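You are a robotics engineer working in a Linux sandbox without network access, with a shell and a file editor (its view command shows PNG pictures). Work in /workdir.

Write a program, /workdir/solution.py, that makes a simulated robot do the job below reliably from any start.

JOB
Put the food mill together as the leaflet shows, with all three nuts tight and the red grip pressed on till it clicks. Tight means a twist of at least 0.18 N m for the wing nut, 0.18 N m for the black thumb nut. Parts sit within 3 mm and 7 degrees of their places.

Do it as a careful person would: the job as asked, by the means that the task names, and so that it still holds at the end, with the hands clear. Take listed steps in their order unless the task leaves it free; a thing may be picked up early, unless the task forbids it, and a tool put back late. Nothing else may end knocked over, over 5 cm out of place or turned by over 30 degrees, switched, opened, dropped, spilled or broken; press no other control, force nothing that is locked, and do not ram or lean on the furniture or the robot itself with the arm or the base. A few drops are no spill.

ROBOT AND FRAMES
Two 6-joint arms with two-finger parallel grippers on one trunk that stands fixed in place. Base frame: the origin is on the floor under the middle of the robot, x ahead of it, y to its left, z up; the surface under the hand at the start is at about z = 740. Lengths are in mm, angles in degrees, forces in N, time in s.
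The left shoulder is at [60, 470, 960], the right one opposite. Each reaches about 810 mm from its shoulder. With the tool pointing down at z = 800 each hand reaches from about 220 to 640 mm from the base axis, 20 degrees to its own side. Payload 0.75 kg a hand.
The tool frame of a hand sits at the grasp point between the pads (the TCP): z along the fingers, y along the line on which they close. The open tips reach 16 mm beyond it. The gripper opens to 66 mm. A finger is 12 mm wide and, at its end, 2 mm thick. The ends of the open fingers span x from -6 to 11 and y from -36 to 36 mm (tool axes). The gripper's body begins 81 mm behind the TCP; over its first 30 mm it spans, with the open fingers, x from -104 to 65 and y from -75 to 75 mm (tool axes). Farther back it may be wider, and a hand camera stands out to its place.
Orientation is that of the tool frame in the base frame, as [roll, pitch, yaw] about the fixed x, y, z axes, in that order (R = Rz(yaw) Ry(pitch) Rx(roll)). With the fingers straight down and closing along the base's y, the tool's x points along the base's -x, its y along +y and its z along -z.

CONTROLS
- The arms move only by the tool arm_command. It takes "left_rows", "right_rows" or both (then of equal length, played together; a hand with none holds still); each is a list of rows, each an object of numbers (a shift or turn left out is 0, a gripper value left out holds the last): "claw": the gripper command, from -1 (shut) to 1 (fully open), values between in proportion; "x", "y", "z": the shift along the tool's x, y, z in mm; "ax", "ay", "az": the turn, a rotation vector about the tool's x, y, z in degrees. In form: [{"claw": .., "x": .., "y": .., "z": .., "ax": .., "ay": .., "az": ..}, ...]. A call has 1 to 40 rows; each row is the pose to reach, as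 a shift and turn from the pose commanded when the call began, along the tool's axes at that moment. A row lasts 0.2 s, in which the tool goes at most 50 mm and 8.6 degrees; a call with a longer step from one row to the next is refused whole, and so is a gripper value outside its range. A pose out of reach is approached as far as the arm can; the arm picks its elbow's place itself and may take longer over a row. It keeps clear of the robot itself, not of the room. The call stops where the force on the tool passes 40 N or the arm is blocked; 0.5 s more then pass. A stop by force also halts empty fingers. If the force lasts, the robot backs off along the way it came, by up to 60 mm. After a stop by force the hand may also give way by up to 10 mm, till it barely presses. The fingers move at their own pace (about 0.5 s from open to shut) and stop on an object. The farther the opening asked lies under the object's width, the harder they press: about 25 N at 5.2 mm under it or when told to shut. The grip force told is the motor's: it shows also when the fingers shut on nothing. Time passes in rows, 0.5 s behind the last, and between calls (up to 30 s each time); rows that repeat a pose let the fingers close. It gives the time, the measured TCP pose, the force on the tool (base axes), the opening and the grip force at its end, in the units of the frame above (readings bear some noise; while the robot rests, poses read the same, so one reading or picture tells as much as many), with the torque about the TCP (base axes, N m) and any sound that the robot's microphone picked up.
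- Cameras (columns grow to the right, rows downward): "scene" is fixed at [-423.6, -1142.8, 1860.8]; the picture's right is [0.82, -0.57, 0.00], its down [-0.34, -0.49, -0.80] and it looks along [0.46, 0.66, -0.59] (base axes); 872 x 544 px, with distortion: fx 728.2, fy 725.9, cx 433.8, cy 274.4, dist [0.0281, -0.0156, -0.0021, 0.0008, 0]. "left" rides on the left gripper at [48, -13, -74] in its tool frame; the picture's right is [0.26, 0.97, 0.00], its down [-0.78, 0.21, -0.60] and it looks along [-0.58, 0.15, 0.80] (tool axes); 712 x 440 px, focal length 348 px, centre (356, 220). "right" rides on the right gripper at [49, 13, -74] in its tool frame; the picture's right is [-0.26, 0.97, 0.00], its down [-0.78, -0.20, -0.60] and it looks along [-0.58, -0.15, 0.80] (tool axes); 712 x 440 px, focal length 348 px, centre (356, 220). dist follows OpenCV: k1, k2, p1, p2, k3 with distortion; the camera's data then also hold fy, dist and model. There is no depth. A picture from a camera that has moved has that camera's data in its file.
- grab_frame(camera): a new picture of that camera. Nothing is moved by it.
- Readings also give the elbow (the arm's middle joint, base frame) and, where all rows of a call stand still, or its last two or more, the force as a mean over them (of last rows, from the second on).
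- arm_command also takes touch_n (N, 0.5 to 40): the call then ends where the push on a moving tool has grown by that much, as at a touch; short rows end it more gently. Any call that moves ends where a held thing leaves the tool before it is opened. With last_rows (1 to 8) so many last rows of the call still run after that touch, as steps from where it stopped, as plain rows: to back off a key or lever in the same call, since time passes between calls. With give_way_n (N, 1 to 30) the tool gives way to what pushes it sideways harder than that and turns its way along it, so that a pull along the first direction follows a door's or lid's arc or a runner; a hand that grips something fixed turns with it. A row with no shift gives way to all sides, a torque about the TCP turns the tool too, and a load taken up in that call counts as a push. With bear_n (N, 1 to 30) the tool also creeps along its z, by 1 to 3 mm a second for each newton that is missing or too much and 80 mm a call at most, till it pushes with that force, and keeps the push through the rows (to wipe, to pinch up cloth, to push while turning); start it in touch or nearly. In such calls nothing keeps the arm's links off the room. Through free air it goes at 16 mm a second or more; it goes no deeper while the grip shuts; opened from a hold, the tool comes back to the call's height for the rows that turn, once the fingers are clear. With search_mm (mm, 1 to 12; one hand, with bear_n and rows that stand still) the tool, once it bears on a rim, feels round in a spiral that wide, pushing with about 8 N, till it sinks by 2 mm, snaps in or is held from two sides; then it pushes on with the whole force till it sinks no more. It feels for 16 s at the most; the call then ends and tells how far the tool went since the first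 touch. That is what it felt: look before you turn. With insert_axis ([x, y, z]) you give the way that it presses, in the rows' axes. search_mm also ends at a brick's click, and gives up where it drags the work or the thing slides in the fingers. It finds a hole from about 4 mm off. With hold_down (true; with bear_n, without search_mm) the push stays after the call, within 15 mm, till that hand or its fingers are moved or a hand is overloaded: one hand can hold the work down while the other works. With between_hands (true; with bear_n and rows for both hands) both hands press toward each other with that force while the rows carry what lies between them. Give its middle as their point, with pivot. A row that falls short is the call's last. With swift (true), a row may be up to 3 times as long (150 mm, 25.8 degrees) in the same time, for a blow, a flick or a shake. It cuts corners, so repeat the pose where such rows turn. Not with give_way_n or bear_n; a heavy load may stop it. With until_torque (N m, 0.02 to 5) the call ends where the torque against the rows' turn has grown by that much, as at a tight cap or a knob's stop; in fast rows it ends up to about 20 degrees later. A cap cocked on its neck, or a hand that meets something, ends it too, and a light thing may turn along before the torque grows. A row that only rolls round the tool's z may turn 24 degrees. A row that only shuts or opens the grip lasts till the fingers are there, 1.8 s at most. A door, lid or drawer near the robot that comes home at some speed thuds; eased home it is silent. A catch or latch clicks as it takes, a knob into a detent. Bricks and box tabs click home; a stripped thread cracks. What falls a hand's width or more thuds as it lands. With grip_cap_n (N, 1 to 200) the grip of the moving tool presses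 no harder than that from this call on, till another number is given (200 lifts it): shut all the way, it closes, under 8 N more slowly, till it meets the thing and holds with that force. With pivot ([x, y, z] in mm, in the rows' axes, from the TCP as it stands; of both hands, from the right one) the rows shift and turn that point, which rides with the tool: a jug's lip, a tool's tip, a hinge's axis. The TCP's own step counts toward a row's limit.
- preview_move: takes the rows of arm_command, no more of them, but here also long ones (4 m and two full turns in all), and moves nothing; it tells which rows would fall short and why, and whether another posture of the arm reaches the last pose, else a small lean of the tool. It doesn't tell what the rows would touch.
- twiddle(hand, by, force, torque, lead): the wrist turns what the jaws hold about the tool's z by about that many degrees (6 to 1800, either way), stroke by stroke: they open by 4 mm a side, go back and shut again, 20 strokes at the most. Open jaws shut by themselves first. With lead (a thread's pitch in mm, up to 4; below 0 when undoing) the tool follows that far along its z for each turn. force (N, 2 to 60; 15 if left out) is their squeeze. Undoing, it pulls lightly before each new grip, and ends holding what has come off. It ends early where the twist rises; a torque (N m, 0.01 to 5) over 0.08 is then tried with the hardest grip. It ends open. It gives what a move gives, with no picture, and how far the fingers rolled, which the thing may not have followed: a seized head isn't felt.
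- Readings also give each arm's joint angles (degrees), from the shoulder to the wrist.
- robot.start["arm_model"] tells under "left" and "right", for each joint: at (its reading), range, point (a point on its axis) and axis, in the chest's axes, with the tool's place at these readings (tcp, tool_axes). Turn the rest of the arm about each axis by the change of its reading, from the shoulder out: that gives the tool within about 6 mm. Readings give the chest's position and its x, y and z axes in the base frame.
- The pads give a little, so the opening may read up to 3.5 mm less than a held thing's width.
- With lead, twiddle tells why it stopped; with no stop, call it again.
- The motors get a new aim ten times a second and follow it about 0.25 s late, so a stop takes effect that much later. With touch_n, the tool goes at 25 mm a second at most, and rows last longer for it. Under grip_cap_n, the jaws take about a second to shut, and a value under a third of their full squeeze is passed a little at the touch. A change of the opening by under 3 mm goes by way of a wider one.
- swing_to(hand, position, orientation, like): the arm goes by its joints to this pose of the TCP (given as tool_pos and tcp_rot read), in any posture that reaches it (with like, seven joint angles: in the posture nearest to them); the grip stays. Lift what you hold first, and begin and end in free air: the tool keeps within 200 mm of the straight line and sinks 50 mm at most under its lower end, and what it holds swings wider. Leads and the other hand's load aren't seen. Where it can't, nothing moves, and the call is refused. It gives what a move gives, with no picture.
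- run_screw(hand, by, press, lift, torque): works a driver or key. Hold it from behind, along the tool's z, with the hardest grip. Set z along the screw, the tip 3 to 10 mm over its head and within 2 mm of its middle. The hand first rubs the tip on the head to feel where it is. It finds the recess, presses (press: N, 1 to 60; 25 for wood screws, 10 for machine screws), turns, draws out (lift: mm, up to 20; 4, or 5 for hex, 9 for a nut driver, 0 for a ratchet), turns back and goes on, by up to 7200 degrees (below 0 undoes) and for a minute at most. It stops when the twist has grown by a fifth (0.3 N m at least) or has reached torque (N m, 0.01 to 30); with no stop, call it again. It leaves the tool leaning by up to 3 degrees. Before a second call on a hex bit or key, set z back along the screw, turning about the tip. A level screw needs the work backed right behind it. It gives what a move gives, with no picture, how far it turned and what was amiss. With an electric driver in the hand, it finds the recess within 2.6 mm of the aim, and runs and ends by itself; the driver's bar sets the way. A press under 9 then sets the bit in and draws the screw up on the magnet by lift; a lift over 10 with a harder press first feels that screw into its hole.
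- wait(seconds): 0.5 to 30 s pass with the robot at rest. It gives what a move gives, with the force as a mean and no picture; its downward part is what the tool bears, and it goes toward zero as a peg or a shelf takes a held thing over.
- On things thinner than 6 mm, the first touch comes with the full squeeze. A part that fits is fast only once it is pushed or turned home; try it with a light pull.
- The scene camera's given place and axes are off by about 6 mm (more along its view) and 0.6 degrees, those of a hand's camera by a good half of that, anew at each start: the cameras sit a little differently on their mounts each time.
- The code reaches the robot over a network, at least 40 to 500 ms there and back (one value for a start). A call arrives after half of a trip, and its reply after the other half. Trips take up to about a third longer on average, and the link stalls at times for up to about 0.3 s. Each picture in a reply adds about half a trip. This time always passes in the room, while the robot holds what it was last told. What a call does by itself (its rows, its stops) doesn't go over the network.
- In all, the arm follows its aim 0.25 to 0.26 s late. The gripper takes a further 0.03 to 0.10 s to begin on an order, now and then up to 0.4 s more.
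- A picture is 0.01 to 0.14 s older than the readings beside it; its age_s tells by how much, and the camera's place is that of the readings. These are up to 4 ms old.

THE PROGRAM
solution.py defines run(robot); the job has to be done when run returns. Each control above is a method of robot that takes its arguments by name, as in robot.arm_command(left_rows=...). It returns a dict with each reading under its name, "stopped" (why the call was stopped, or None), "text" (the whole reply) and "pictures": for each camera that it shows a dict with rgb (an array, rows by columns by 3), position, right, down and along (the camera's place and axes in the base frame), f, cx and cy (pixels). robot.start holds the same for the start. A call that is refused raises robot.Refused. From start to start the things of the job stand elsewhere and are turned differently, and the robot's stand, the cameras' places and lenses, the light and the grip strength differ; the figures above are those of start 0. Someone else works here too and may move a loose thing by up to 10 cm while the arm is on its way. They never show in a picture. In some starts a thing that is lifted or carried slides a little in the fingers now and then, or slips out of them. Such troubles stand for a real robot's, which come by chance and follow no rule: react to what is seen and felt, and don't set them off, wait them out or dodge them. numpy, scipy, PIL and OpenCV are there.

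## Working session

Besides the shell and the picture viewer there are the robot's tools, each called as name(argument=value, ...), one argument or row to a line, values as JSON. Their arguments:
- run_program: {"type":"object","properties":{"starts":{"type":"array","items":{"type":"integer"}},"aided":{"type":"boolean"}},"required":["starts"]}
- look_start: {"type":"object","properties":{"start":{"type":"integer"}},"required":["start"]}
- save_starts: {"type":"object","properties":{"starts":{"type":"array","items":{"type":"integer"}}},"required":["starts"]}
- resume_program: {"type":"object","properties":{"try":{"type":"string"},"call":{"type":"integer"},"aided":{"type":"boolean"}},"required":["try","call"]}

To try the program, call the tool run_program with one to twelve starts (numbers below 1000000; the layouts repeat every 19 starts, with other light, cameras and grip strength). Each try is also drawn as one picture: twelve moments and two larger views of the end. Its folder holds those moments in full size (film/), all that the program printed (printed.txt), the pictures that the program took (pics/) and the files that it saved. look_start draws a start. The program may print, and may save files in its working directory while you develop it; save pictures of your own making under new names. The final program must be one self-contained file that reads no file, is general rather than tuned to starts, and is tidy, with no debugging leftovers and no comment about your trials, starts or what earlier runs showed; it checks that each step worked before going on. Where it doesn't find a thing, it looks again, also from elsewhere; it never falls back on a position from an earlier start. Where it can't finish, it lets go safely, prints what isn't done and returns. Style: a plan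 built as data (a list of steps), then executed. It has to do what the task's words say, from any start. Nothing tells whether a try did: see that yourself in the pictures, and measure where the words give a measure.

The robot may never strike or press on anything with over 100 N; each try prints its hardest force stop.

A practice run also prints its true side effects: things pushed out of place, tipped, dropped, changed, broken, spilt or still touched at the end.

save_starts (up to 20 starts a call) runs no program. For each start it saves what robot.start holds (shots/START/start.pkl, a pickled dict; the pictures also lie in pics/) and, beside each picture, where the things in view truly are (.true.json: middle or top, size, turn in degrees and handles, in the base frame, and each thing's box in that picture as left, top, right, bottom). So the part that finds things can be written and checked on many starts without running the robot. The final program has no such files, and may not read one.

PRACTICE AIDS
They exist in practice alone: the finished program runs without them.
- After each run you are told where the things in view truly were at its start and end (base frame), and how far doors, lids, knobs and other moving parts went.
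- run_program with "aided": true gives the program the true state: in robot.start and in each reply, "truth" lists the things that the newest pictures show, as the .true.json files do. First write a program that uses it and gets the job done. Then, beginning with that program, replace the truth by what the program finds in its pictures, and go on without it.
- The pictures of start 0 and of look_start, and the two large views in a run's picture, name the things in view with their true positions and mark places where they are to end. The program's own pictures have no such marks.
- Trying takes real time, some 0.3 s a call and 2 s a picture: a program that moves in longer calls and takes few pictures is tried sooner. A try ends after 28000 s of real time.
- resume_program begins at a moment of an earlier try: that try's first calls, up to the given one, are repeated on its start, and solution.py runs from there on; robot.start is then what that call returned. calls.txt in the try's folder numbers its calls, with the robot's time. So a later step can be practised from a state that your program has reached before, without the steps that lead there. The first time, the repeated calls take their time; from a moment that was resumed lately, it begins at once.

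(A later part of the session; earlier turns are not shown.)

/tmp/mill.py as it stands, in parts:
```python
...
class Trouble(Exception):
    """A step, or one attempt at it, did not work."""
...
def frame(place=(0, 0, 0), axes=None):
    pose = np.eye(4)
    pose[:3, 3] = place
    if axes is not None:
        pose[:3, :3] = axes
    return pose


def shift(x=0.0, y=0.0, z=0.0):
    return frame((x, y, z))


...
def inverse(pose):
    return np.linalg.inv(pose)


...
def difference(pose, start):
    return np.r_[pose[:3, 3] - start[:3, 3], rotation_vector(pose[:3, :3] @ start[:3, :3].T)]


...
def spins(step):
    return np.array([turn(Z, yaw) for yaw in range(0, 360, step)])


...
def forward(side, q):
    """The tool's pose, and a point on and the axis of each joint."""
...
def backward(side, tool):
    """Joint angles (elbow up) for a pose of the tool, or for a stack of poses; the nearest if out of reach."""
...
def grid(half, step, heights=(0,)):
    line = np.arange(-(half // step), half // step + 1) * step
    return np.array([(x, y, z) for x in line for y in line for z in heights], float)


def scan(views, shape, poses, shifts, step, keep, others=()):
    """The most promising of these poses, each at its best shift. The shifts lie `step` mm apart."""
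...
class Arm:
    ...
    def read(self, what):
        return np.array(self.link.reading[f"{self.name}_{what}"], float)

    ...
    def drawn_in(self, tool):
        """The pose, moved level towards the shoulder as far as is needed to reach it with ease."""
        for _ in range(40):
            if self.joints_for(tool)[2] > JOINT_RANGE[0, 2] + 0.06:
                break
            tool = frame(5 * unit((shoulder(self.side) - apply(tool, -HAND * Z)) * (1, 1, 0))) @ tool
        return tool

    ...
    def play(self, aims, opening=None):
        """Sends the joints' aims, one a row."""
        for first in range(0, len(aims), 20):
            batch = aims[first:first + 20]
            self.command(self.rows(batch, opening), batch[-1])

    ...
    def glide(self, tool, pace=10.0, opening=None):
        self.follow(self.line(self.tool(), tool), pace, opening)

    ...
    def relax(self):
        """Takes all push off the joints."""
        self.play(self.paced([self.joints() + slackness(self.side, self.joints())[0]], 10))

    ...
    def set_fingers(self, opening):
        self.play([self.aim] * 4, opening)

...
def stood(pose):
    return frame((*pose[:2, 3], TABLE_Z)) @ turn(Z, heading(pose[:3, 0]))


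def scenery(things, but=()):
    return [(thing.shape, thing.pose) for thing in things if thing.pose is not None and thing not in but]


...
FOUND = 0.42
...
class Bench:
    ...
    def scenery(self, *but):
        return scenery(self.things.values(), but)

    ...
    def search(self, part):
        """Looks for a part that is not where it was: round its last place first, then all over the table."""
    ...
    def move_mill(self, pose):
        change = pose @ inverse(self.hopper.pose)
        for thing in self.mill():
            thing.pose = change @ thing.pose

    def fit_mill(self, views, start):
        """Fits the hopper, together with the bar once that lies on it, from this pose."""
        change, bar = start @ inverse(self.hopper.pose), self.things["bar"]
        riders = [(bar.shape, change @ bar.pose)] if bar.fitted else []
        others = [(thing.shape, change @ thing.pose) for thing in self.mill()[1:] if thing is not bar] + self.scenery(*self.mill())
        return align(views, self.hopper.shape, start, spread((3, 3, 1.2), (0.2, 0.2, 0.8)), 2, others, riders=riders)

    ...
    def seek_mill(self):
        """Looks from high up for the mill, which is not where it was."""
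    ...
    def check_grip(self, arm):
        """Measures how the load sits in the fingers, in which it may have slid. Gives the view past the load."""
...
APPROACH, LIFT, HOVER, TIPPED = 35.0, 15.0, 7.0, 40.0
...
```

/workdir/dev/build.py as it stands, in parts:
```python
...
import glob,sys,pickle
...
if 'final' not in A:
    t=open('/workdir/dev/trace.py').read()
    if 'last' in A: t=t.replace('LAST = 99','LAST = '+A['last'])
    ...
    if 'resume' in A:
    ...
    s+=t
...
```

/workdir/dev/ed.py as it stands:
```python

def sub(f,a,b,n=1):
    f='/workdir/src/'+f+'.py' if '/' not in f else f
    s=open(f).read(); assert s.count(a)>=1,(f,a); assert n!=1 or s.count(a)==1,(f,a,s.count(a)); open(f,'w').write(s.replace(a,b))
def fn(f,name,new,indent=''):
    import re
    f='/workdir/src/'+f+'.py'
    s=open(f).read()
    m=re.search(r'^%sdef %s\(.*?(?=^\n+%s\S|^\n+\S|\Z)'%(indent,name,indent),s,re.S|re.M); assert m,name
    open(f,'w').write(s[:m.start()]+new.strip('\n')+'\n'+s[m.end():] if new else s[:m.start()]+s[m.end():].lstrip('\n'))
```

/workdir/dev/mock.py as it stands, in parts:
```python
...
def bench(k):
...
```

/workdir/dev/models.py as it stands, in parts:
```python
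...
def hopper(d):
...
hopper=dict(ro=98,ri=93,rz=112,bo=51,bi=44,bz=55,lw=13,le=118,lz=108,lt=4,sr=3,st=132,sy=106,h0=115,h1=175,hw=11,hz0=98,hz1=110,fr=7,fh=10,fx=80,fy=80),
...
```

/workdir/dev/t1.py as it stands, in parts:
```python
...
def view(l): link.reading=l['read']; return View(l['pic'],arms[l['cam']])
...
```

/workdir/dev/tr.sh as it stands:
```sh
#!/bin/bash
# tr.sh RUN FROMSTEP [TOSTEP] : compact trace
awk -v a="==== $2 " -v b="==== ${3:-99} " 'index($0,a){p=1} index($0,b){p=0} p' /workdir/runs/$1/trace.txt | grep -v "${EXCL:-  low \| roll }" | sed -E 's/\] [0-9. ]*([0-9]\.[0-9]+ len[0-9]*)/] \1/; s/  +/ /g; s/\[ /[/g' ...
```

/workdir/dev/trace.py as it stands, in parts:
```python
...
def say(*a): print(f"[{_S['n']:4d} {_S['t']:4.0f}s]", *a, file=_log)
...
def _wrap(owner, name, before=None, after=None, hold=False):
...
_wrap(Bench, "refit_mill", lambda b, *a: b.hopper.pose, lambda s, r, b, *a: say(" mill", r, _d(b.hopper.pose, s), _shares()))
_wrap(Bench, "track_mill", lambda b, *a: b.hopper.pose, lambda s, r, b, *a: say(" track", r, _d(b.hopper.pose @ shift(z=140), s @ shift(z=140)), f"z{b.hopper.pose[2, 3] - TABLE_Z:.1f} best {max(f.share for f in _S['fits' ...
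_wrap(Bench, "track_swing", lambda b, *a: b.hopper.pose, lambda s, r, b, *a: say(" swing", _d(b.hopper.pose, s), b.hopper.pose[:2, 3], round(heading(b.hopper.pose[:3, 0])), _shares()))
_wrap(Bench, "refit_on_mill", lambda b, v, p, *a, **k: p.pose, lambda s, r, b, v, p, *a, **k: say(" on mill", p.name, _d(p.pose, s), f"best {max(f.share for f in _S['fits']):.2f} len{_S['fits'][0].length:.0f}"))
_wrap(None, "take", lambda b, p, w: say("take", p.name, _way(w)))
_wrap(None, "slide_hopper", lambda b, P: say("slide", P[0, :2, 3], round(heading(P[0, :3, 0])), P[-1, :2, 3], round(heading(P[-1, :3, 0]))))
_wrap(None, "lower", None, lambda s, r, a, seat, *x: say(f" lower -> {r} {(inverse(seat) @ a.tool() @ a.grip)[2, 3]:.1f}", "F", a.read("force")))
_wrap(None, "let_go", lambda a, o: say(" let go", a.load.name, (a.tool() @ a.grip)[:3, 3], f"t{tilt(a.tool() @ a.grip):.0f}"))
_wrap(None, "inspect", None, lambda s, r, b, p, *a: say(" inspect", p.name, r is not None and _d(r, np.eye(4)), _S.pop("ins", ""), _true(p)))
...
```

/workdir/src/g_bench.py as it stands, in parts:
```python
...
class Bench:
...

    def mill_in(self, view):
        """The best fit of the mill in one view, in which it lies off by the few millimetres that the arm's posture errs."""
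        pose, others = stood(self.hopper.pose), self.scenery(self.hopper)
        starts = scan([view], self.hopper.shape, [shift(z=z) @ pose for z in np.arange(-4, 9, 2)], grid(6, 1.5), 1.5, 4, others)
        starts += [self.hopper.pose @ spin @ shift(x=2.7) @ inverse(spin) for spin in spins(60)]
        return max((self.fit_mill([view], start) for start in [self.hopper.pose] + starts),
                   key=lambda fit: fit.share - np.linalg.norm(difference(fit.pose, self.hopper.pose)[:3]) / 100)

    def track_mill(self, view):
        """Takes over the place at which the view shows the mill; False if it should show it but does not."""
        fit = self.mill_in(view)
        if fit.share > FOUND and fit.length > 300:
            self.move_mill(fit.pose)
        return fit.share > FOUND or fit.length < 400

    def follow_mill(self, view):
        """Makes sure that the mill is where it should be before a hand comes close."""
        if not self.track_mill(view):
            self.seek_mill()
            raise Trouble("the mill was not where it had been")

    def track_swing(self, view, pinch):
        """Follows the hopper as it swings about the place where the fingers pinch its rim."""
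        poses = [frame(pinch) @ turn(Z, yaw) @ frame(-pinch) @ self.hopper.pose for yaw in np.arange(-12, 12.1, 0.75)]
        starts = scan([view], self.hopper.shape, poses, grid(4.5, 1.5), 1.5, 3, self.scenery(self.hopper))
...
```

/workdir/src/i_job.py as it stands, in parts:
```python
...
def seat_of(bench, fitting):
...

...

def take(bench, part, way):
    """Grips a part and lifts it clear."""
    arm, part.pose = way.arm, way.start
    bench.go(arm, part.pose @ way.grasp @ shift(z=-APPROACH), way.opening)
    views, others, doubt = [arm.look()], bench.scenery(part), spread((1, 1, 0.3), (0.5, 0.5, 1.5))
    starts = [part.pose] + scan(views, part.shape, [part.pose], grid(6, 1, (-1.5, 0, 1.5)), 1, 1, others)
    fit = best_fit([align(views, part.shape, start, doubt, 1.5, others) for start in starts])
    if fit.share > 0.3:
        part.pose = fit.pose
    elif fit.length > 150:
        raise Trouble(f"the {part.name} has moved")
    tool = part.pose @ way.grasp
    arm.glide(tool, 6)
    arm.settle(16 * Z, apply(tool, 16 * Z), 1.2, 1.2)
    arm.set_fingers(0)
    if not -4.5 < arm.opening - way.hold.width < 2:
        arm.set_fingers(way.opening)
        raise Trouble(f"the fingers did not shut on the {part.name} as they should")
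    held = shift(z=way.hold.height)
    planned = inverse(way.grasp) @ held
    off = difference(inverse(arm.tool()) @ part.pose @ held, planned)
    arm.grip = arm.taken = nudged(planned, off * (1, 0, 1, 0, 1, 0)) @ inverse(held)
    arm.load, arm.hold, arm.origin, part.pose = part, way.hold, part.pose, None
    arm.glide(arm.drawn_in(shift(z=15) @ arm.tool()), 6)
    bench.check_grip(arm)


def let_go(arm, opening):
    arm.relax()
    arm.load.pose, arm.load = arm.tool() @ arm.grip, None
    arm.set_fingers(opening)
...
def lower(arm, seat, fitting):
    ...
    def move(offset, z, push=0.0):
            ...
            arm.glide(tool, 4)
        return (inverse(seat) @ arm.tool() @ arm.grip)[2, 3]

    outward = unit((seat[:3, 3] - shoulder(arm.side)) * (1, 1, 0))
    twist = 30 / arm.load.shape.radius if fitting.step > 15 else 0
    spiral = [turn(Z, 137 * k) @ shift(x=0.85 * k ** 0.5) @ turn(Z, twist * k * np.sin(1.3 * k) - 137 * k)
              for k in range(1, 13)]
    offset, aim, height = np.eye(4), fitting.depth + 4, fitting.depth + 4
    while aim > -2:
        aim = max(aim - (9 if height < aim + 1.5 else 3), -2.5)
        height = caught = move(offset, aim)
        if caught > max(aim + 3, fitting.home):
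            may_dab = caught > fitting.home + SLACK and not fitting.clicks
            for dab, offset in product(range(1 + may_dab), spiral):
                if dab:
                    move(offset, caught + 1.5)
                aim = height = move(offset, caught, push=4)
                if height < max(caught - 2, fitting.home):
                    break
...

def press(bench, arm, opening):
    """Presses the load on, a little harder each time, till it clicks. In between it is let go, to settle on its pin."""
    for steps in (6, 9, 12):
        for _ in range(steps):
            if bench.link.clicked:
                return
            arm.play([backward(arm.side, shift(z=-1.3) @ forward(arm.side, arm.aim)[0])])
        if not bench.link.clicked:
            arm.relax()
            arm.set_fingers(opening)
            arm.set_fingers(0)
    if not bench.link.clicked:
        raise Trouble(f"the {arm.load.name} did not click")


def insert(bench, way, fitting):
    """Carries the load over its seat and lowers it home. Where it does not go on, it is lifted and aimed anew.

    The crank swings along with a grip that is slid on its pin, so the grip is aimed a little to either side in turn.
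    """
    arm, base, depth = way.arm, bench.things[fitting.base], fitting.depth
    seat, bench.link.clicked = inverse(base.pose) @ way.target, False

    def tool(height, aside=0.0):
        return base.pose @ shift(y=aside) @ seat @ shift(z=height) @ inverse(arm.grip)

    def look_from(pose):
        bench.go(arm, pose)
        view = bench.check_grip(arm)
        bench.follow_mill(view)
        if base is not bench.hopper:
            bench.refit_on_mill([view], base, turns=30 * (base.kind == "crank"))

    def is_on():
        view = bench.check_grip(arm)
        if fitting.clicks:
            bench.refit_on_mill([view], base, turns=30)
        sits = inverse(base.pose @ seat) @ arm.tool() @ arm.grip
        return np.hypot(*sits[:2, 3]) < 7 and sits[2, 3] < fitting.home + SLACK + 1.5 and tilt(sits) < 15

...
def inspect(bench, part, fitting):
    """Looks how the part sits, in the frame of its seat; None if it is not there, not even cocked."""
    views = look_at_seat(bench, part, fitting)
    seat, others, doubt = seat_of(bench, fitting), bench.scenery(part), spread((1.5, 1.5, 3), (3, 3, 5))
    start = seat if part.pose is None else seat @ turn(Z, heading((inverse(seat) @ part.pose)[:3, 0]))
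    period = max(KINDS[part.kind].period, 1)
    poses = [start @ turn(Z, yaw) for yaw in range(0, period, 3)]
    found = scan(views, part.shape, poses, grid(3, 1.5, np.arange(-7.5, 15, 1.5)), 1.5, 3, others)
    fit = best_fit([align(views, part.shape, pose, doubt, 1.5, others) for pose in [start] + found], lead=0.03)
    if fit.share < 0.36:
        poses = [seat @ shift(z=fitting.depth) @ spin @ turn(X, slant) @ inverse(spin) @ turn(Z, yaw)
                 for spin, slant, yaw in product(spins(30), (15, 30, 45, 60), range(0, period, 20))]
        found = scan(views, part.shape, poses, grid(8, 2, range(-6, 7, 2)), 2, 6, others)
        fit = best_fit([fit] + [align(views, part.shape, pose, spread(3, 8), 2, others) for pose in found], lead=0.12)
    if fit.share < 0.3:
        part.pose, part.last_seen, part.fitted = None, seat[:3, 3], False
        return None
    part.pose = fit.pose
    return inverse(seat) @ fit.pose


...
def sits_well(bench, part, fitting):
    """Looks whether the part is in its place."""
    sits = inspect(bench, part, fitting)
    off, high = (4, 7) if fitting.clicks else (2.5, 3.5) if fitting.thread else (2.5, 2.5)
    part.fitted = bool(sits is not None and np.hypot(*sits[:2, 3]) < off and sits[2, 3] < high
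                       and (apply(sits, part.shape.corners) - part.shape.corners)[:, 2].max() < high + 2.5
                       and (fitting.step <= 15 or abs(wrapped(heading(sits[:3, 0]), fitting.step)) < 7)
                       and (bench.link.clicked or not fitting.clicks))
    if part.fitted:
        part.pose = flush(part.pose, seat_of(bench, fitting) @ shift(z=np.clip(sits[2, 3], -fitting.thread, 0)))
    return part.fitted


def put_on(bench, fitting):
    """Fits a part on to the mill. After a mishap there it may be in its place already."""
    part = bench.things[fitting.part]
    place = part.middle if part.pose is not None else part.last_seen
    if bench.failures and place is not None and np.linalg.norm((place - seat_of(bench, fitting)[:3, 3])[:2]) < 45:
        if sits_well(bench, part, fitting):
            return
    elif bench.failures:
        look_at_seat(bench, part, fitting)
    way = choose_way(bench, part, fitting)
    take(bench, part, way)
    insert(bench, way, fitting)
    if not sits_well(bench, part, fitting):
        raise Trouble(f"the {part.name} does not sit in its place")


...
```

View /tmp/a.png

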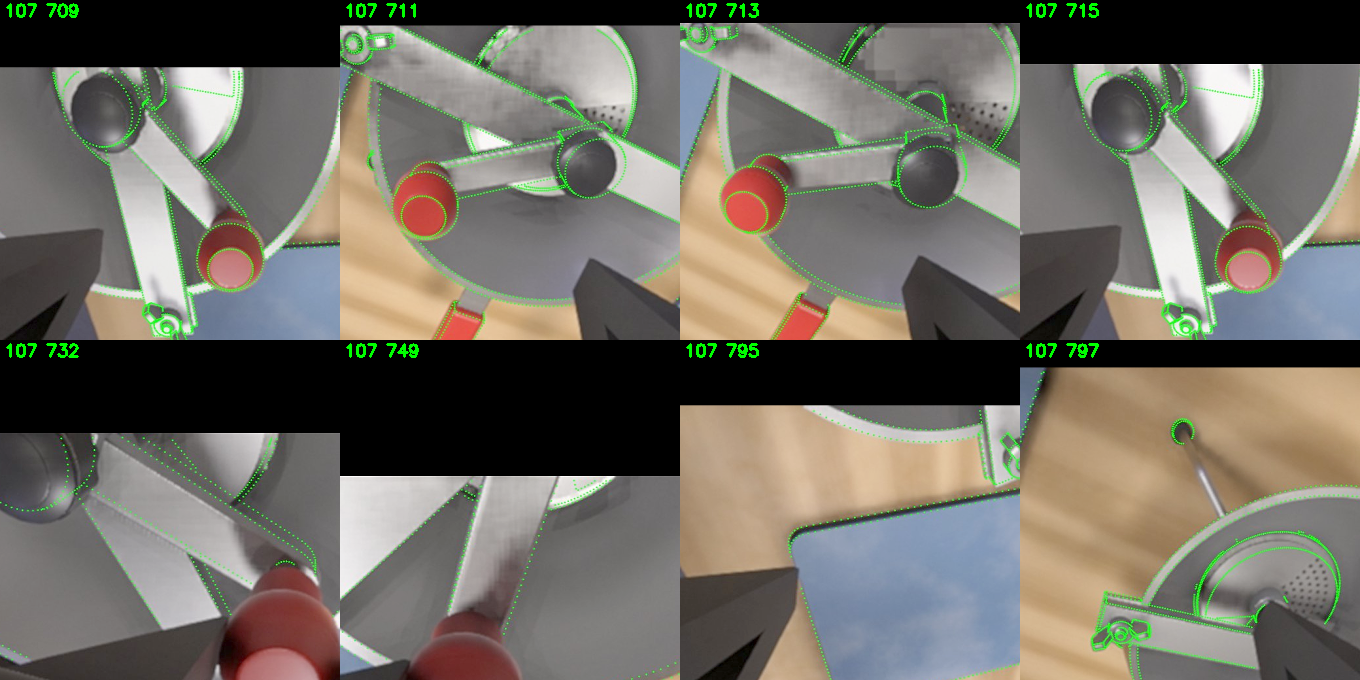

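```bash
cd /workdir; for r in runs/03[234]*; do n=$(grep -c " press \[" $r/trace.txt); s=$(grep "heard" $r/trace.txt | sed -E 's/\[ *([0-9]+) .*heard: /\1:/' | tr '\n' ' '); l=$(grep -A1 "heard: snap" $r/trace.txt | grep -v "heard\|--" | tail -1 | sed -E 's/.*(low|press).*F/\1 F/' | cut -c1-40); i=$(grep "inspect grip" $r/trace.txt | tail -1 | sed -E 's/.*inspect grip //; s/  +/ /g; s/0\.[0-9]+ len.*tilt/tilt/' | cut -c1-80); [ -n "$s" ] && echo "${r:5} presses $n | $s| $l | $i"; done; EXCL=XXX dev/tr.sh '034*107' 11 | tail -16 | cut -c1-140
```

```text
032_start63 presses 0 | 581:snap | low F [1.6 0.9 5.6] | [ 1. 0.1 -0.4 0.2 0.7 -179.6] 0.71 tilt 2 z [870.0, 909.0]
032_start77 presses 3 | 684:snap | press F [-2.8 -3.8  4.9] [-0.2  0.2  0.  | [ 1.1 -0.1 -2. 0.3 1.7 45.4] 0.62 tilt 2 z [869.0, 908.0]
032_start84 presses 1 | 633:snap | press F [3.7 2.3 7.1] [-0.2  0.3  0. ] | [ 0.1 -0.8 -0.5 0.1 0.3 101.3] 0.70 tilt 1 z [871.0, 910.0]
032_start87 presses 3 | 606:snap | press F [ 0.6 -0.3  7.4] [0.4 0.3 0. ] | [ 2.8 0.8 -1.7 0.9 -0.3 59.8] 0.55 tilt 2 z [870.0, 909.0]
032_start88 presses 0 | 657:snap | low F [ 3.7 -2.   7.8] | [ 0. -0.3 0.6 -0.8 -0.1 75.3] 0.75 tilt 0 z [872.0, 910.0]
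032_start90 presses 3 | 577:snap | press F [3.4 4.7 5.5] [-0.1  0.2  0. ] | [ 0.6 -0.6 -1.5 -0.3 0.5 72.3] 0.71 tilt 2 z [870.0, 909.0]
032_start91 presses 11 | 630:snap | press F [4.2 7.3 6.1] [-0.3  0.2 -0. ] | [ 1.3 0.1 -0.2 0.1 0.4 153.6] 0.70 tilt 1 z [871.0, 910.0]
032_start92 presses 3 | 563:snap | press F [-0.9  1.4  3.8] [-0.3  0.1 -0.  | [ 3. -1. -1. -1. 0.4 -147. ] 0.19 tilt 2 z [869.0, 909.0]
033_start100 presses 2 | 725:snap | press F [-4.8 -5.2  6.5] [-0.3 -0.1 -0.1 | [ 2.8 2.5 -0. 0.3 0.5 4.3] 0.21 tilt 1 z [870.0, 909.0]
033_start102 presses 4 | 618:snap | press F [ 7.2 14.9  2.9] [-0.1  0.  -0.1 | [ -0.6 0.9 0.2 0.9 -1.7 138.4] 0.66 tilt 0 z [872.0, 910.0]
033_start79 presses 0 | 677:snap | low F [-0.2 -0.8  5.4] | [ 1.3 0.5 -0.8 0.8 0.2 120.2] 0.62 tilt 1 z [870.0, 909.0]
033_start85 presses 5 | 680:snap | press F [ 6.7 13.   2.7] [-0.3  0.1 -0.  | [ 0.2 0.3 0.6 1. 0.8 -177.3] 0.71 tilt 0 z [872.0, 910.0]
033_start86 presses 0 | 607:snap | low F [-3.7 -5.4  3.1] | [ 0.2 0.1 -0.6 -0.3 0.3 73.2] 0.64 tilt 1 z [871.0, 910.0]
033_start89 presses 1 | 628:snap | press F [0.3 1.1 4.8] [-0.2  0.2  0. ] | [ 0.5 -0.1 -0.2 -0.1 -0.1 11.7] 0.77 tilt 1 z [871.0, 910.0]
033_start93 presses 1 | 558:snap | press F [2.4 4.4 7.9] [-0.1  0.3  0. ] | [ 0.5 -0.1 -1.5 0.3 1.3 104.4] 0.72 tilt 2 z [870.0, 909.0]
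033_start94 presses 0 | 608:snap | low F [ 2.7 -2.8  5.4] | [ 2.8 0.1 -2.2 -0.1 0.8 61.8] 0.56 tilt 2 z [869.0, 908.0]
033_start99 presses 0 | 630:snap | low F [4.8 4.2 7. ] | [ 2.2 0.5 -1.6 -0.2 -0.4 58.5] 0.68 tilt 1 z [870.0, 909.0]
034_start101 presses 5 | 553:snap | press F [ 0.9 -0.4  6.4] [-0.3  0.3  0.1 | [ 1. 3.2 -2.1 -0. 1.6 58.1] 0.26 tilt 2 z [869.0, 908.0]
034_start103 presses 0 | 557:snap | low F [-1.  -2.2  6.3] | [ 0.3 -0.2 -0.3 -0.6 -0.1 86.8] 0.75 tilt 0 z [871.0, 910.0]
034_start106 presses 2 | 655:snap | press F [ 0.6 -1.2  6.6] [0.3 0.2 0. ] | [ 3.5 1. -2.3 -0.3 -0.7 59.7] 0.54 tilt 2 z [869.0, 909.0]
034_start107 presses 33 | 704:snap 731:pop 789:pop 898:snap | press F [ 5.5 -4.6  9.6] [ 0.1  0.3 -0.  | [ 2.9 -1.6 -2.1 -0.8 0.6 30.1] 0.28 tilt 3 z [869.0, 908.0]
034_start108 presses 1 | 563:snap | press F [5.6 4.5 8.6] [-0.1  0.3  0. ] | [ 0.1 -0. -0.6 -0.1 0. 12.6] 0.75 tilt 1 z [871.0, 910.0]
034_start109 presses 0 | 578:snap | low F [4.  3.8 6.9] | [ 1. -0.2 -1. -0.5 -0.4 40.9] 0.70 tilt 1 z [870.0, 909.0]
034_start110 presses 0 | 619:snap | low F [-1.2 -1.7  3.7] | [ -0.9 0. 0.2 -0.5 -0.1 102.6] 0.64 tilt 0 z [872.0, 910.0]
034_start111 presses 0 | 583:snap | low F [2.7 4.9 6.1] | [ 2.1 -1.5 -1.4 -1.3 -0.9 -165.1] 0.33 tilt 2 z [870.0, 909.0]
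034_start118 presses 0 | 656:snap | low F [-1.7 -3.   6.6] | [ 0.3 0.1 -1.1 0.5 1.1 118.5] 0.72 tilt 2 z [870.0, 909.0]
034_start95 presses 2 | 560:snap | press F [-1.1  0.4  5.6] [-0.3 -0.  -0.  | [ 0.3 0. -0.1 -1. 0.7 166.3] 0.69 tilt 1 z [871.0, 910.0]
034_start96 presses 0 | 586:snap | low F [-0.4  0.3  6.5] | [ 0.9 0.6 -1.6 -1.5 0.7 -147.9] 0.57 tilt 2 z [869.0, 908.0]
034_start97 presses 1 | 598:snap | press F [ 1.  -1.   5.2] [-0.1  0.2 -0.  | [ -0.4 -0.3 0.3 -2.2 -0.4 132.9] 0.73 tilt 0 z [872.0, 910.0]
[891 1760s] settle [0.4 -0.6 1.1]
[892 1761s] low [0.4 -0.6 1.1 -0.1 -0.1 -0.1] z 146.1 F [0.9 -1.8 4. ]
[893 1762s] low [1.2 0.7 0. 0.2 -0.2 0.4] z 136.1 F [2. -0.7 4.2]
[894 1763s] low [1.4 0.3 1.9 0.2 -0.2 0.4] z 133.4 F [2.1 -1.8 5.2]
[894 1763s] lower -> True -0.6 F [2.1 -1.8 5.2]
[895 1763s] grip o26.2 [0. 0. 0.1 0.1 0.7 -0. ] best 0.65 first 0.65 len402
[895 1763s] on mill crank [0.1 0.5 -0. -0. -0. -0.1] best 0.58 len333
[896 1765s] press [492.2 173.4 872.1] t0.4 o26.2 F [2.2 -0.7 6.1] [0.2 0.2 -0. ]
[897 1766s] press [492.4 173.1 871.2] t0.4 o26.2 F [1. -1. 5.8] [0.2 0.2 -0. ]
[898 1766s] heard: snap
[898 1766s] press [492.8 172.6 870.7] t0.3 o26.2 F [5.5 -4.6 9.6] [0.1 0.3 -0. ]
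[898 1766s] let go grip [492.8 172.6 870.7] t0
[906 1779s] mill True [0.2 0.2 -0.7 0. -0. -0.4] 0.69 len3623
[906 1779s] on mill crank [-0.3 -0.4 0. 0. 0. 1.3] best 0.48 len756
[906 1779s] inspect grip [2.9 -1.6 -2.1 -0.8 0.6 30.1] 0.66 len587 | true-off [1.7 -0.3 2.3] tilt 3 z [869.0, 908.0]
[906 1779s] ==== 12 take the hands away (cpu 191)
```

```bash
cd /workdir; export OMP_NUM_THREADS=1; EXCL=XXX dev/tr.sh '034*106' 2 3 | head -34 | cut -c1-150; echo; dev/tr.sh '034*97' 9 10 | tail -14 | cut -c1-170; echo; dev/tr.sh '034*107' 1 2 | head -12;  dev/tr.sh '034*107' 8 9 | head -30
```

```text
[80 155s] ==== 2 lay the disc in the hopper (cpu 33)
[84 165s] locate disc [380.3 426.2 749.9] t0 [0.2 0.7 -0.2 0.3 0.2 0.7] 0.59 len2049 | true-off [-0.7 4.2 1.4] tilt 0 z [749.0, 768.0]
[84 165s] take disc left cost 0.2 hold 11 tilt 0->0 open 30/30 to [386. 103.2 785.2] t0
[90 174s] settle [-1. -0.3 -0.8]
[93 177s] grip o12.6 [-0.1 -0.1 -0.6 -0.5 -0.4 -0.1] best 0.81 first 0.81 len589
[97 184s] grip o12.6 [-0. 0.1 -0.1 0.6 -0. -0.1] best 0.81 first 0.80 len585
[97 184s] track True [0.7 -0.6 -0.1 0. 0.3 0.1] z1.1 best 0.59 first 0.59 len2021
[100 186s] grip o12.6 [0. -0. -0.1 -0.1 -0. 0. ] best 0.82 first 0.81 len585
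[100 186s] track True [7.3 6.5 5.1 -0.2 -0.2 -0.1] z6.2 best 0.45 first 0.09 len87
[106 193s] settle [-0.6 -0.3 -0. ]
[107 195s] low [-3.5 -3.9 1.9 -0. -0.1 -0.7] z 55.1 F [-9.5 7.3 4.9]
[108 196s] low [-4.4 -6.1 2. -0.2 -0.3 -0.7] z 52.2 F [-0.9 -1.6 6.8]
[109 198s] low [-6.3 -4.7 -0.5 -0.1 0.2 -0.9] z 47.2 F [-7.2 5.1 4. ]
[109 198s] lower -> True -3.0 F [-7.2 5.1 4. ]
[110 198s] grip o12.6 [-0.3 0. 0.7 -0.2 -1.5 0.2] best 0.74 first 0.69 len420
[115 203s] grip o12.6 [0.1 -0. -0.8 0.3 -0.6 0.1] best 0.75 first 0.73 len593
[115 203s] track True [0. 0. 0. 0. 0. 0.] z6.2 best 0.39 first 0.08 len106
[122 210s] settle [-1.1 -1.2 -1.4]
[123 212s] low [-3.7 -4.4 1.5 -0.2 0. -0.4] z 54.7 F [-0.5 -3.6 7.1]
[124 213s] low [-4.9 -6.2 3.7 -0.3 -0. -0.7] z 51.4 F [-1.7 -3.4 8. ]
[125 215s] low [-5.4 -6.3 0.5 -0.5 -0.1 -1.3] z 47.9 F [8.7 -13.5 -4.5]
[125 215s] lower -> True -2.3 F [8.7 -13.5 -4.5]
[126 215s] grip o12.6 [0.4 -0. -0.1 -0.3 -3. -0. ] best 0.74 first 0.48 len431
[127 217s] TROUBLE Trouble('the disc did not go on to its seat') <insert:1965 <put_on:2121 <carry_out:2261
[132 226s] grip o12.6 [-0.1 -0.1 0.1 -0.2 0.3 -0.1] best 0.79 first 0.78 len605
[133 228s] let go disc [400.9 349.7 750.2] t0
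[141 240s] mill True [-7.7 -5.2 -5.2 -0. 0. 0. ] 0.70 len4939
[147 251s] locate disc [400.4 349.1 750.1] t0 [-0.5 -0.5 -0.2 -0.2 -0.1 0.1] 0.62 len1967 | true-off [-0.6 3.1 1.6] tilt 0 z [749.0, 768.0]
[147 251s] take disc left cost 0.4 hold 11 tilt 0->0 open 30/30 to [386. 103.6 785. ] t0
[150 258s] settle [0.2 -0.1 -0.3]
[153 261s] grip o12.6 [-0. -0. 0. 0.1 -0.1 0. ] best 0.77 first 0.77 len604
[157 267s] grip o12.6 [-0.1 0. 0.1 0.1 0.1 0. ] best 0.72 first 0.72 len603
[157 267s] track True [0.9 0. 0. -0.1 0.1 -0. ] z1.1 best 0.75 first 0.74 len1082
[160 270s] grip o12.6 [0. 0. -0.1 0. -0. -0. ] best 0.82 first 0.82 len601

[433 820s] track True [-0. -0.3 0.2 0.2 0.1 0.2] z0.4 best 0.73 first 0.72 len1647
[433 820s] on mill paddle [-0.1 0.1 0. -0. 0. -0.2] best 0.56 len506
[434 822s] force right [10.7, 20.4, -0.8]
[436 824s] settle [0.4 0.4 0.2]
[440 829s] lower -> True -1.4 F [0.7 3.5 3.9]
[441 829s] grip o19.6 [-0.4 -0.1 0.6 -0.3 -0.7 -0.1] best 0.67 first 0.66 len337
[441 829s] let go crank [359.1 55. 862.9] t1
[450 847s] mill True [-1. 0.3 0.8 -0.2 0.4 0.1] 0.72 len3961
[450 847s] on mill paddle [0.3 0.1 -0. -0. -0. -0.7] best 0.61 len887
[450 847s] inspect crank [2.5 -1.7 -8.1 -1.2 -0.6 2.7] 0.31 len1288 | true-off [-1.4 1.2 -4.4] tilt 3 z [860.0, 889.0]
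[450 847s] TROUBLE Trouble('the crank does not sit in its place') <put_on:2123 <carry_out:2261
[454 856s] mill True [-0. 0.1 -0.1 0.4 -0.4 -0.4] 0.66 len4119
[454 856s] on mill paddle [0.1 -0. -0. 0. -0. 0.5] best 0.61 len933
[454 856s] inspect crank [-0.2 0.5 -0.7 -0.3 1.9 1.5] 0.43 len1307 | true-off [-4.6 -0.9 0.7] tilt 3 z [860.0, 889.0]

[59 100s] ==== 1 stand the hopper within reach (cpu 24)
[66 132s] locate crank [440.5 -2.8 745.8] t21 [-1.2 -1.4 1.7 3.1 0.1 0.6] 0.67 len1751 | true-off [1.2 -2.3 0. ] tilt 23 z [740.0, 779.0]
[66 132s] take crank right cost 8.9 hold 12.5 tilt 16->35 open 36/36 to [391.7 -121. 748.9] t0
[70 140s] settle [0.6 0.2 1.1]
[72 144s] TROUBLE Trouble('the fingers did not shut on the crank as they should') <take:1819 <w:2336 <relay:1849 <stand_hopper:2069 <carry_out:2261
[75 149s] force right [16.5, 17.4, -2.7]
[80 158s] locate crank [432.1 4.1 740.9] t0 [-8.6 7.1 -3.3 21. -3.9 -11.7] 0.62 len1683 | true-off [-0.3 -1.8 1. ] tilt 0 z [740.0, 764.0]
[80 158s] take crank right cost 4.3 hold 12.5 tilt 21->21 open 36/36 to [404. -108.3 748.9] t0
[83 164s] settle [-1.1 -0. 0.3]
[86 167s] grip o19.1 [-1.9 -0. 0.4 -0. -1.1 0. ] best 0.68 first 0.57 len1402
[89 171s] grip o19.1 [1. -0. -0.4 0.3 0.7 -0.2] best 0.65 first 0.59 len1407
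[90 173s] let go crank [403. -108.9 749.7] t0
[359 694s] ==== 8 screw on the second wing nut (cpu 80)
[363 703s] locate second wing nut [485.1 -66.8 750.4] t1 [-0.9 -1.3 0.7 -1.1 0.4 -0.9] 0.69 len821 | true-off [-1. -2.7 1.9] tilt 0 z [749.0, 766.0]
[363 703s] take second wing nut right cost 4.9 hold 4.5 tilt 48->49 open 30/30 to [342.3 211.5 867.4] t0
[367 710s] settle [-0.6 -0.6 1.1]
[370 713s] grip o12.7 [-1.3 -0. -0. -0.4 -0.1 -0.1] best 0.72 first 0.49 len384
[373 720s] grip o12.6 [-0.5 0.1 1.4 -6.7 -1.7 -5.1] best 0.73 first 0.39 len375
[373 720s] track True [1.1 0.8 -0.8 -0.2 -0. 0.4] z0.6 best 0.80 first 0.78 len781
[376 723s] grip o12.6 [0.2 0. -0.2 0. 0.1 0.2] best 0.70 first 0.70 len341
[376 723s] track True [-0.7 0.2 1. 0. -0.1 -0.7] z1.6 best 0.77 first 0.76 len1784
[376 723s] TROUBLE Trouble("a pose is out of the right arm's reach") <follow:806 <glide:822 <w:2336 <insert:1958 <put_on:2121 <screw_on:2223
[377 726s] force right [7.6, 25.9, -3.2]
[381 734s] grip o12.2 [0.4 -0. -0. -7.3 1.5 -6.4] best 0.70 first 0.37 len327
[382 737s] let go second wing nut [449.8 -48.9 750.9] t0
[391 754s] mill True [-1.5 1.2 0.2 0.3 0.3 0.3] 0.71 len3628
[391 754s] on mill paddle [-0.1 0.4 0. -0. 0. -0.1] best 0.47 len858
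[398 772s] locate second wing nut [449.2 -50.1 750.7] t1 [-0.5 -1.2 -0.1 -0.7 -0.6 -0.9] 0.73 len844 | true-off [-0.9 -2. 2.2] tilt 0 z [749.0, 766.0]
[398 772s] take second wing nut right cost 8.1 hold 4.5 tilt 48->49 open 30/30 to [342.1 212.9 868.2] t0
[404 789s] settle [-0.9 -0.4 0.1]
[407 792s] grip o13.1 [-0.3 0.1 -0.1 -0.3 0.2 0.1] best 0.66 first 0.66 len395
[411 800s] grip o12.3 [-1.3 -0.1 3. -17.9 -1.2 -15.2] best 0.65 first 0.29 len368
[411 800s] track True [1.6 -0.9 -0.3 -0.3 -0.2 0.2] z1.6 best 0.80 first 0.80 len802
[412 803s] TROUBLE Trouble("a pose is out of the right arm's reach") <follow:806 <travel:1293 <go:1304 <look_from:1939 <insert:1954 <put_on:2121
[413 805s] force right [6.3, 24.1, -2.6]
[417 814s] grip o12.3 [0.4 -0. -0.1 0.2 -0. 0.3] best 0.68 first 0.66 len255
[418 816s] let go second wing nut [449.1 -49.8 749.9] t0
[428 834s] mill True [-1.6 1.8 0.2 0.4 0. -0.2] 0.71 len4413
[428 834s] on mill paddle [0. 0.1 0. 0. -0. 0.4] best 0.51 len907
[434 853s] locate second wing nut [449. -51.5 751.2] t1 [-0.2 -1.9 1.2 -0.5 0.2 -2.6] 0.59 len821 | true-off [-1. -1.4 2.6] tilt 0 z [749.0, 766.0]
[434 853s] take second wing nut right cost 7.4 hold 4.5 tilt 49->49 open 30/30 to [342. 212.8 868.4] t0
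[444 877s] settle [0.5 1.5 1.6]
```

```bash
cd /workdir; cat > dev/tracks.py <<'E'
import re,glob,sys,numpy as np
R=[]
for f in sorted(glob.glob(f'/workdir/runs/{sys.argv[1]}/trace.txt')):
    step=0
    for l in open(f):
        m=re.search(r'==== (\d+)',l)
        if m: step=int(m.group(1))
        m=re.search(r'\[ *(\d+).*track (\w+) \[(.*?)\] z(\S+) best (\S+) first (\S+) len(\d+)',l)
        if m:
            d=np.array(m.group(3).split(),float); s=np.linalg.norm(d[:3]); b,fi,L=float(m.group(5)),float(m.group(6)),int(m.group(7))
            R.append((s,b,L))
            if b<.5+s/60 or s>4.5 or L<400: print(f.split('/')[3][4:],step,m.group(1),m.group(2),d[:3],'z',m.group(4),b,fi,L)
print(len(R))
E
python dev/tracks.py '034*'
```

```text
start101 2 95 True [0. 0. 0.] z 1.8 0.61 0.0 0
start101 8 334 True [ 0.7 -2.2  0.5] z 1.6 0.53 0.52 630
start103 2 100 True [0. 0. 0.] z 0.8 0.68 0.0 0
start106 2 100 True [7.3 6.5 5.1] z 6.2 0.45 0.09 87
start106 2 115 True [0. 0. 0.] z 6.2 0.39 0.08 106
start106 2 160 True [0. 0. 0.] z 1.1 0.24 0.08 96
start107 2 147 True [0. 0. 0.] z 0.9 0.13 0.12 137
start108 2 118 True [0. 0. 0.] z 0.4 0.21 0.0 0
start109 2 97 True [0. 0. 0.] z 1.1 0.38 0.02 348
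start110 2 191 True [0. 0. 0.] z 1.2 0.21 0.21 49
start111 2 117 True [0. 0. 0.] z 0.5 0.14 0.0 0
start118 2 125 True [0. 0. 0.] z -0.0 0.81 0.8 157
start95 2 76 True [0. 0. 0.] z 1.3 0.61 0.0 0
start96 2 101 True [0. 0. 0.] z -0.2 0.53 0.0 0
start97 2 93 True [0. 0. 0.] z 0.7 0.69 0.0 0
start97 8 352 True [ 0.7 -2.9 -3.5] z -1.8 0.74 0.34 2216
274
```

```bash
cd /workdir; export OMP_NUM_THREADS=1 OPENBLAS_NUM_THREADS=1; cat > /tmp/e.py <<'E'
import sys; sys.path.insert(0,'/workdir/dev')
from ed import *
fn('g_bench','mill_in','''
    def mill_in(self, view):
        """The mill's pose in one view, off by the few millimetres that the arm's posture errs; None if it is not there."""
        known = self.hopper.pose
        fits = [self.fit_mill([view], known)]
        if fits[0].length < 400:
            return known
        levels = [shift(z=z) @ stood(known) for z in range(-4, 9, 2)]
        starts = scan([view], self.hopper.shape, levels, grid(6, 1.5), 1.5, 4, self.scenery(self.hopper))
        starts += [known @ spin @ shift(x=2.7) @ inverse(spin) for spin in spins(60)]
        fits += [self.fit_mill([view], start) for start in starts]
        scores = [fit.share - np.linalg.norm(difference(fit.pose, known)[:3]) / 100 for fit in fits]
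        return fits[np.argmax(scores)].pose if max(scores) > FOUND - 0.02 else None
''','    ')
fn('g_bench','track_mill','','    ')
fn('g_bench','follow_mill','''
    def follow_mill(self, view):
        """Makes sure that the mill is where it should be before a hand comes close."""
        pose = self.mill_in(view)
        if pose is None:
            self.seek_mill()
            raise Trouble("the mill was not where it had been")
        self.move_mill(pose)
''','    ')
sub('g_bench','''            fit = self.mill_in(view)
            if fit.share > FOUND and fit.length > 300:
                view.move(self.hopper.pose @ inverse(fit.pose))
''','''            pose = self.mill_in(view)
            if pose is not None:
                view.move(self.hopper.pose @ inverse(pose))
''')
sub('/workdir/dev/trace.py','_wrap(Bench, "track_mill", lambda b, *a: b.hopper.pose, lambda s, r, b, *a: say(" track", r,','_wrap(Bench, "follow_mill", lambda b, *a: b.hopper.pose, lambda s, r, b, *a: say(" track", True,')
sub('i_job','''    while aim > -2:
        aim = max(aim - (9 if height < aim + 1.5 else 3), -2.5)
''','''    while aim > fitting.home - 3:
        aim = max(aim - (9 if height < aim + 1.5 else 3), fitting.home - 3.5)
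''')
fn('i_job','press','''
def press(bench, arm, opening):
    """Presses the load on, a little harder each time, till it clicks, and then eases it back.

    In between it is let go, to settle on its pin.
    """
    start = arm.tool()
    for steps in (10, 9, 12):
        for _ in range(steps):
            if not bench.link.clicked:
                arm.play([backward(arm.side, shift(z=-1.3) @ forward(arm.side, arm.aim)[0])])
        if bench.link.clicked:
            return arm.glide(frame((*start[:2, 3], arm.tool()[2, 3] + 2), start[:3, :3]), 2)
        arm.relax()
        arm.set_fingers(opening)
        arm.set_fingers(0)
''')
sub('i_job','''def take(bench, part, way):
    """Grips a part and lifts it clear."""
''','''def shut_on(bench, part, way):
    """Brings the open hand round a part, after a last look at it, and shuts it."""
''')
sub('i_job','''part, way.hold, part.pose, None
    arm.glide(arm.drawn_in(shift(z=15) @ arm.tool()), 6)
    bench.check_grip(arm)
''','''part, way.hold, part.pose, None


def take(bench, part, way):
    shut_on(bench, part, way)
    way.arm.glide(way.arm.drawn_in(shift(z=LIFT) @ way.arm.tool()), 6)
    bench.check_grip(way.arm)
''')
sub('i_job','''    seat, bench.link.clicked = inverse(base.pose) @ way.target, False

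    def tool(height, aside=0.0):
        return base.pose @ shift(y=aside) @ seat @ shift(z=height) @ inverse(arm.grip)
''','''    seats, bench.link.clicked = fitting.seat @ spins(fitting.step if fitting.step > 15 else 1), False

    def tool(height, aside=0.0):
        tools = base.pose @ shift(y=aside, z=height) @ seats @ inverse(arm.grip)
        return tools[np.linalg.norm((tools - way.target @ way.grasp)[:, :3, :3], axis=(1, 2)).argmin()]
''')
sub('i_job','sits = inverse(base.pose @ seat) @ arm.tool() @ arm.grip','sits = inverse(seat_of(bench, fitting)) @ arm.tool() @ arm.grip')
sub('i_job','grid(3, 1.5, np.arange(-7.5, 15, 1.5))','grid(3, 1.5, np.arange(-1.5 - fitting.thread, 15, 1.5))')
sub('i_job','off, high = (4, 7) if fitting.clicks','off, high = (7, 7) if fitting.clicks')
sub('i_job','''    take(bench, part, way)
    insert(bench, way, fitting)
''','''    if fitting.clicks and np.linalg.norm(difference(part.pose, seat_of(bench, fitting))[:3]) < 9:
        shut_on(bench, part, way)
        press(bench, way.arm, way.opening)
        let_go(way.arm, way.opening)
    else:
        take(bench, part, way)
        insert(bench, way, fitting)
''')
sub('i_job','''        raise Trouble(f"the {part.name} does not sit in its place")''','''        unheard = fitting.clicks and not bench.link.clicked
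        raise Trouble(f"the {part.name} " + ("was not heard to click" if unheard else "does not sit in its place"))''')
sub('/workdir/dev/trace.py','_wrap(None, "take", lambda b, p, w','_wrap(None, "shut_on", lambda b, p, w')
sub('/workdir/dev/trace.py','''_wrap(None, "let_go",''','''_wrap(None, "press", None, lambda s, r, b, a, o: say("   eased", (a.tool() @ a.grip)[:3, 3], "F", a.read("force")))
_wrap(None, "let_go",''')
E
python /tmp/e.py; python dev/build.py attempts=4; sed -n '/^def put_on/,/^def pair_nuts/p' src/i_job.py; grep -n "track_mill" src/*.py
```

```text
def put_on(bench, fitting):
    """Fits a part on to the mill. After a mishap there it may be in its place already."""
    part = bench.things[fitting.part]
    place = part.middle if part.pose is not None else part.last_seen
    if bench.failures and place is not None and np.linalg.norm((place - seat_of(bench, fitting)[:3, 3])[:2]) < 45:
        if sits_well(bench, part, fitting):
            return
    elif bench.failures:
        look_at_seat(bench, part, fitting)
    way = choose_way(bench, part, fitting)
    if fitting.clicks and np.linalg.norm(difference(part.pose, seat_of(bench, fitting))[:3]) < 9:
        shut_on(bench, part, way)
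        press(bench, way.arm, way.opening)
        let_go(way.arm, way.opening)
    else:
        take(bench, part, way)
        insert(bench, way, fitting)
    if not sits_well(bench, part, fitting):
        unheard = fitting.clicks and not bench.link.clicked
        raise Trouble(f"the {part.name} " + ("was not heard to click" if unheard else "does not sit in its place"))


def pair_nuts(bench, *fittings):
```

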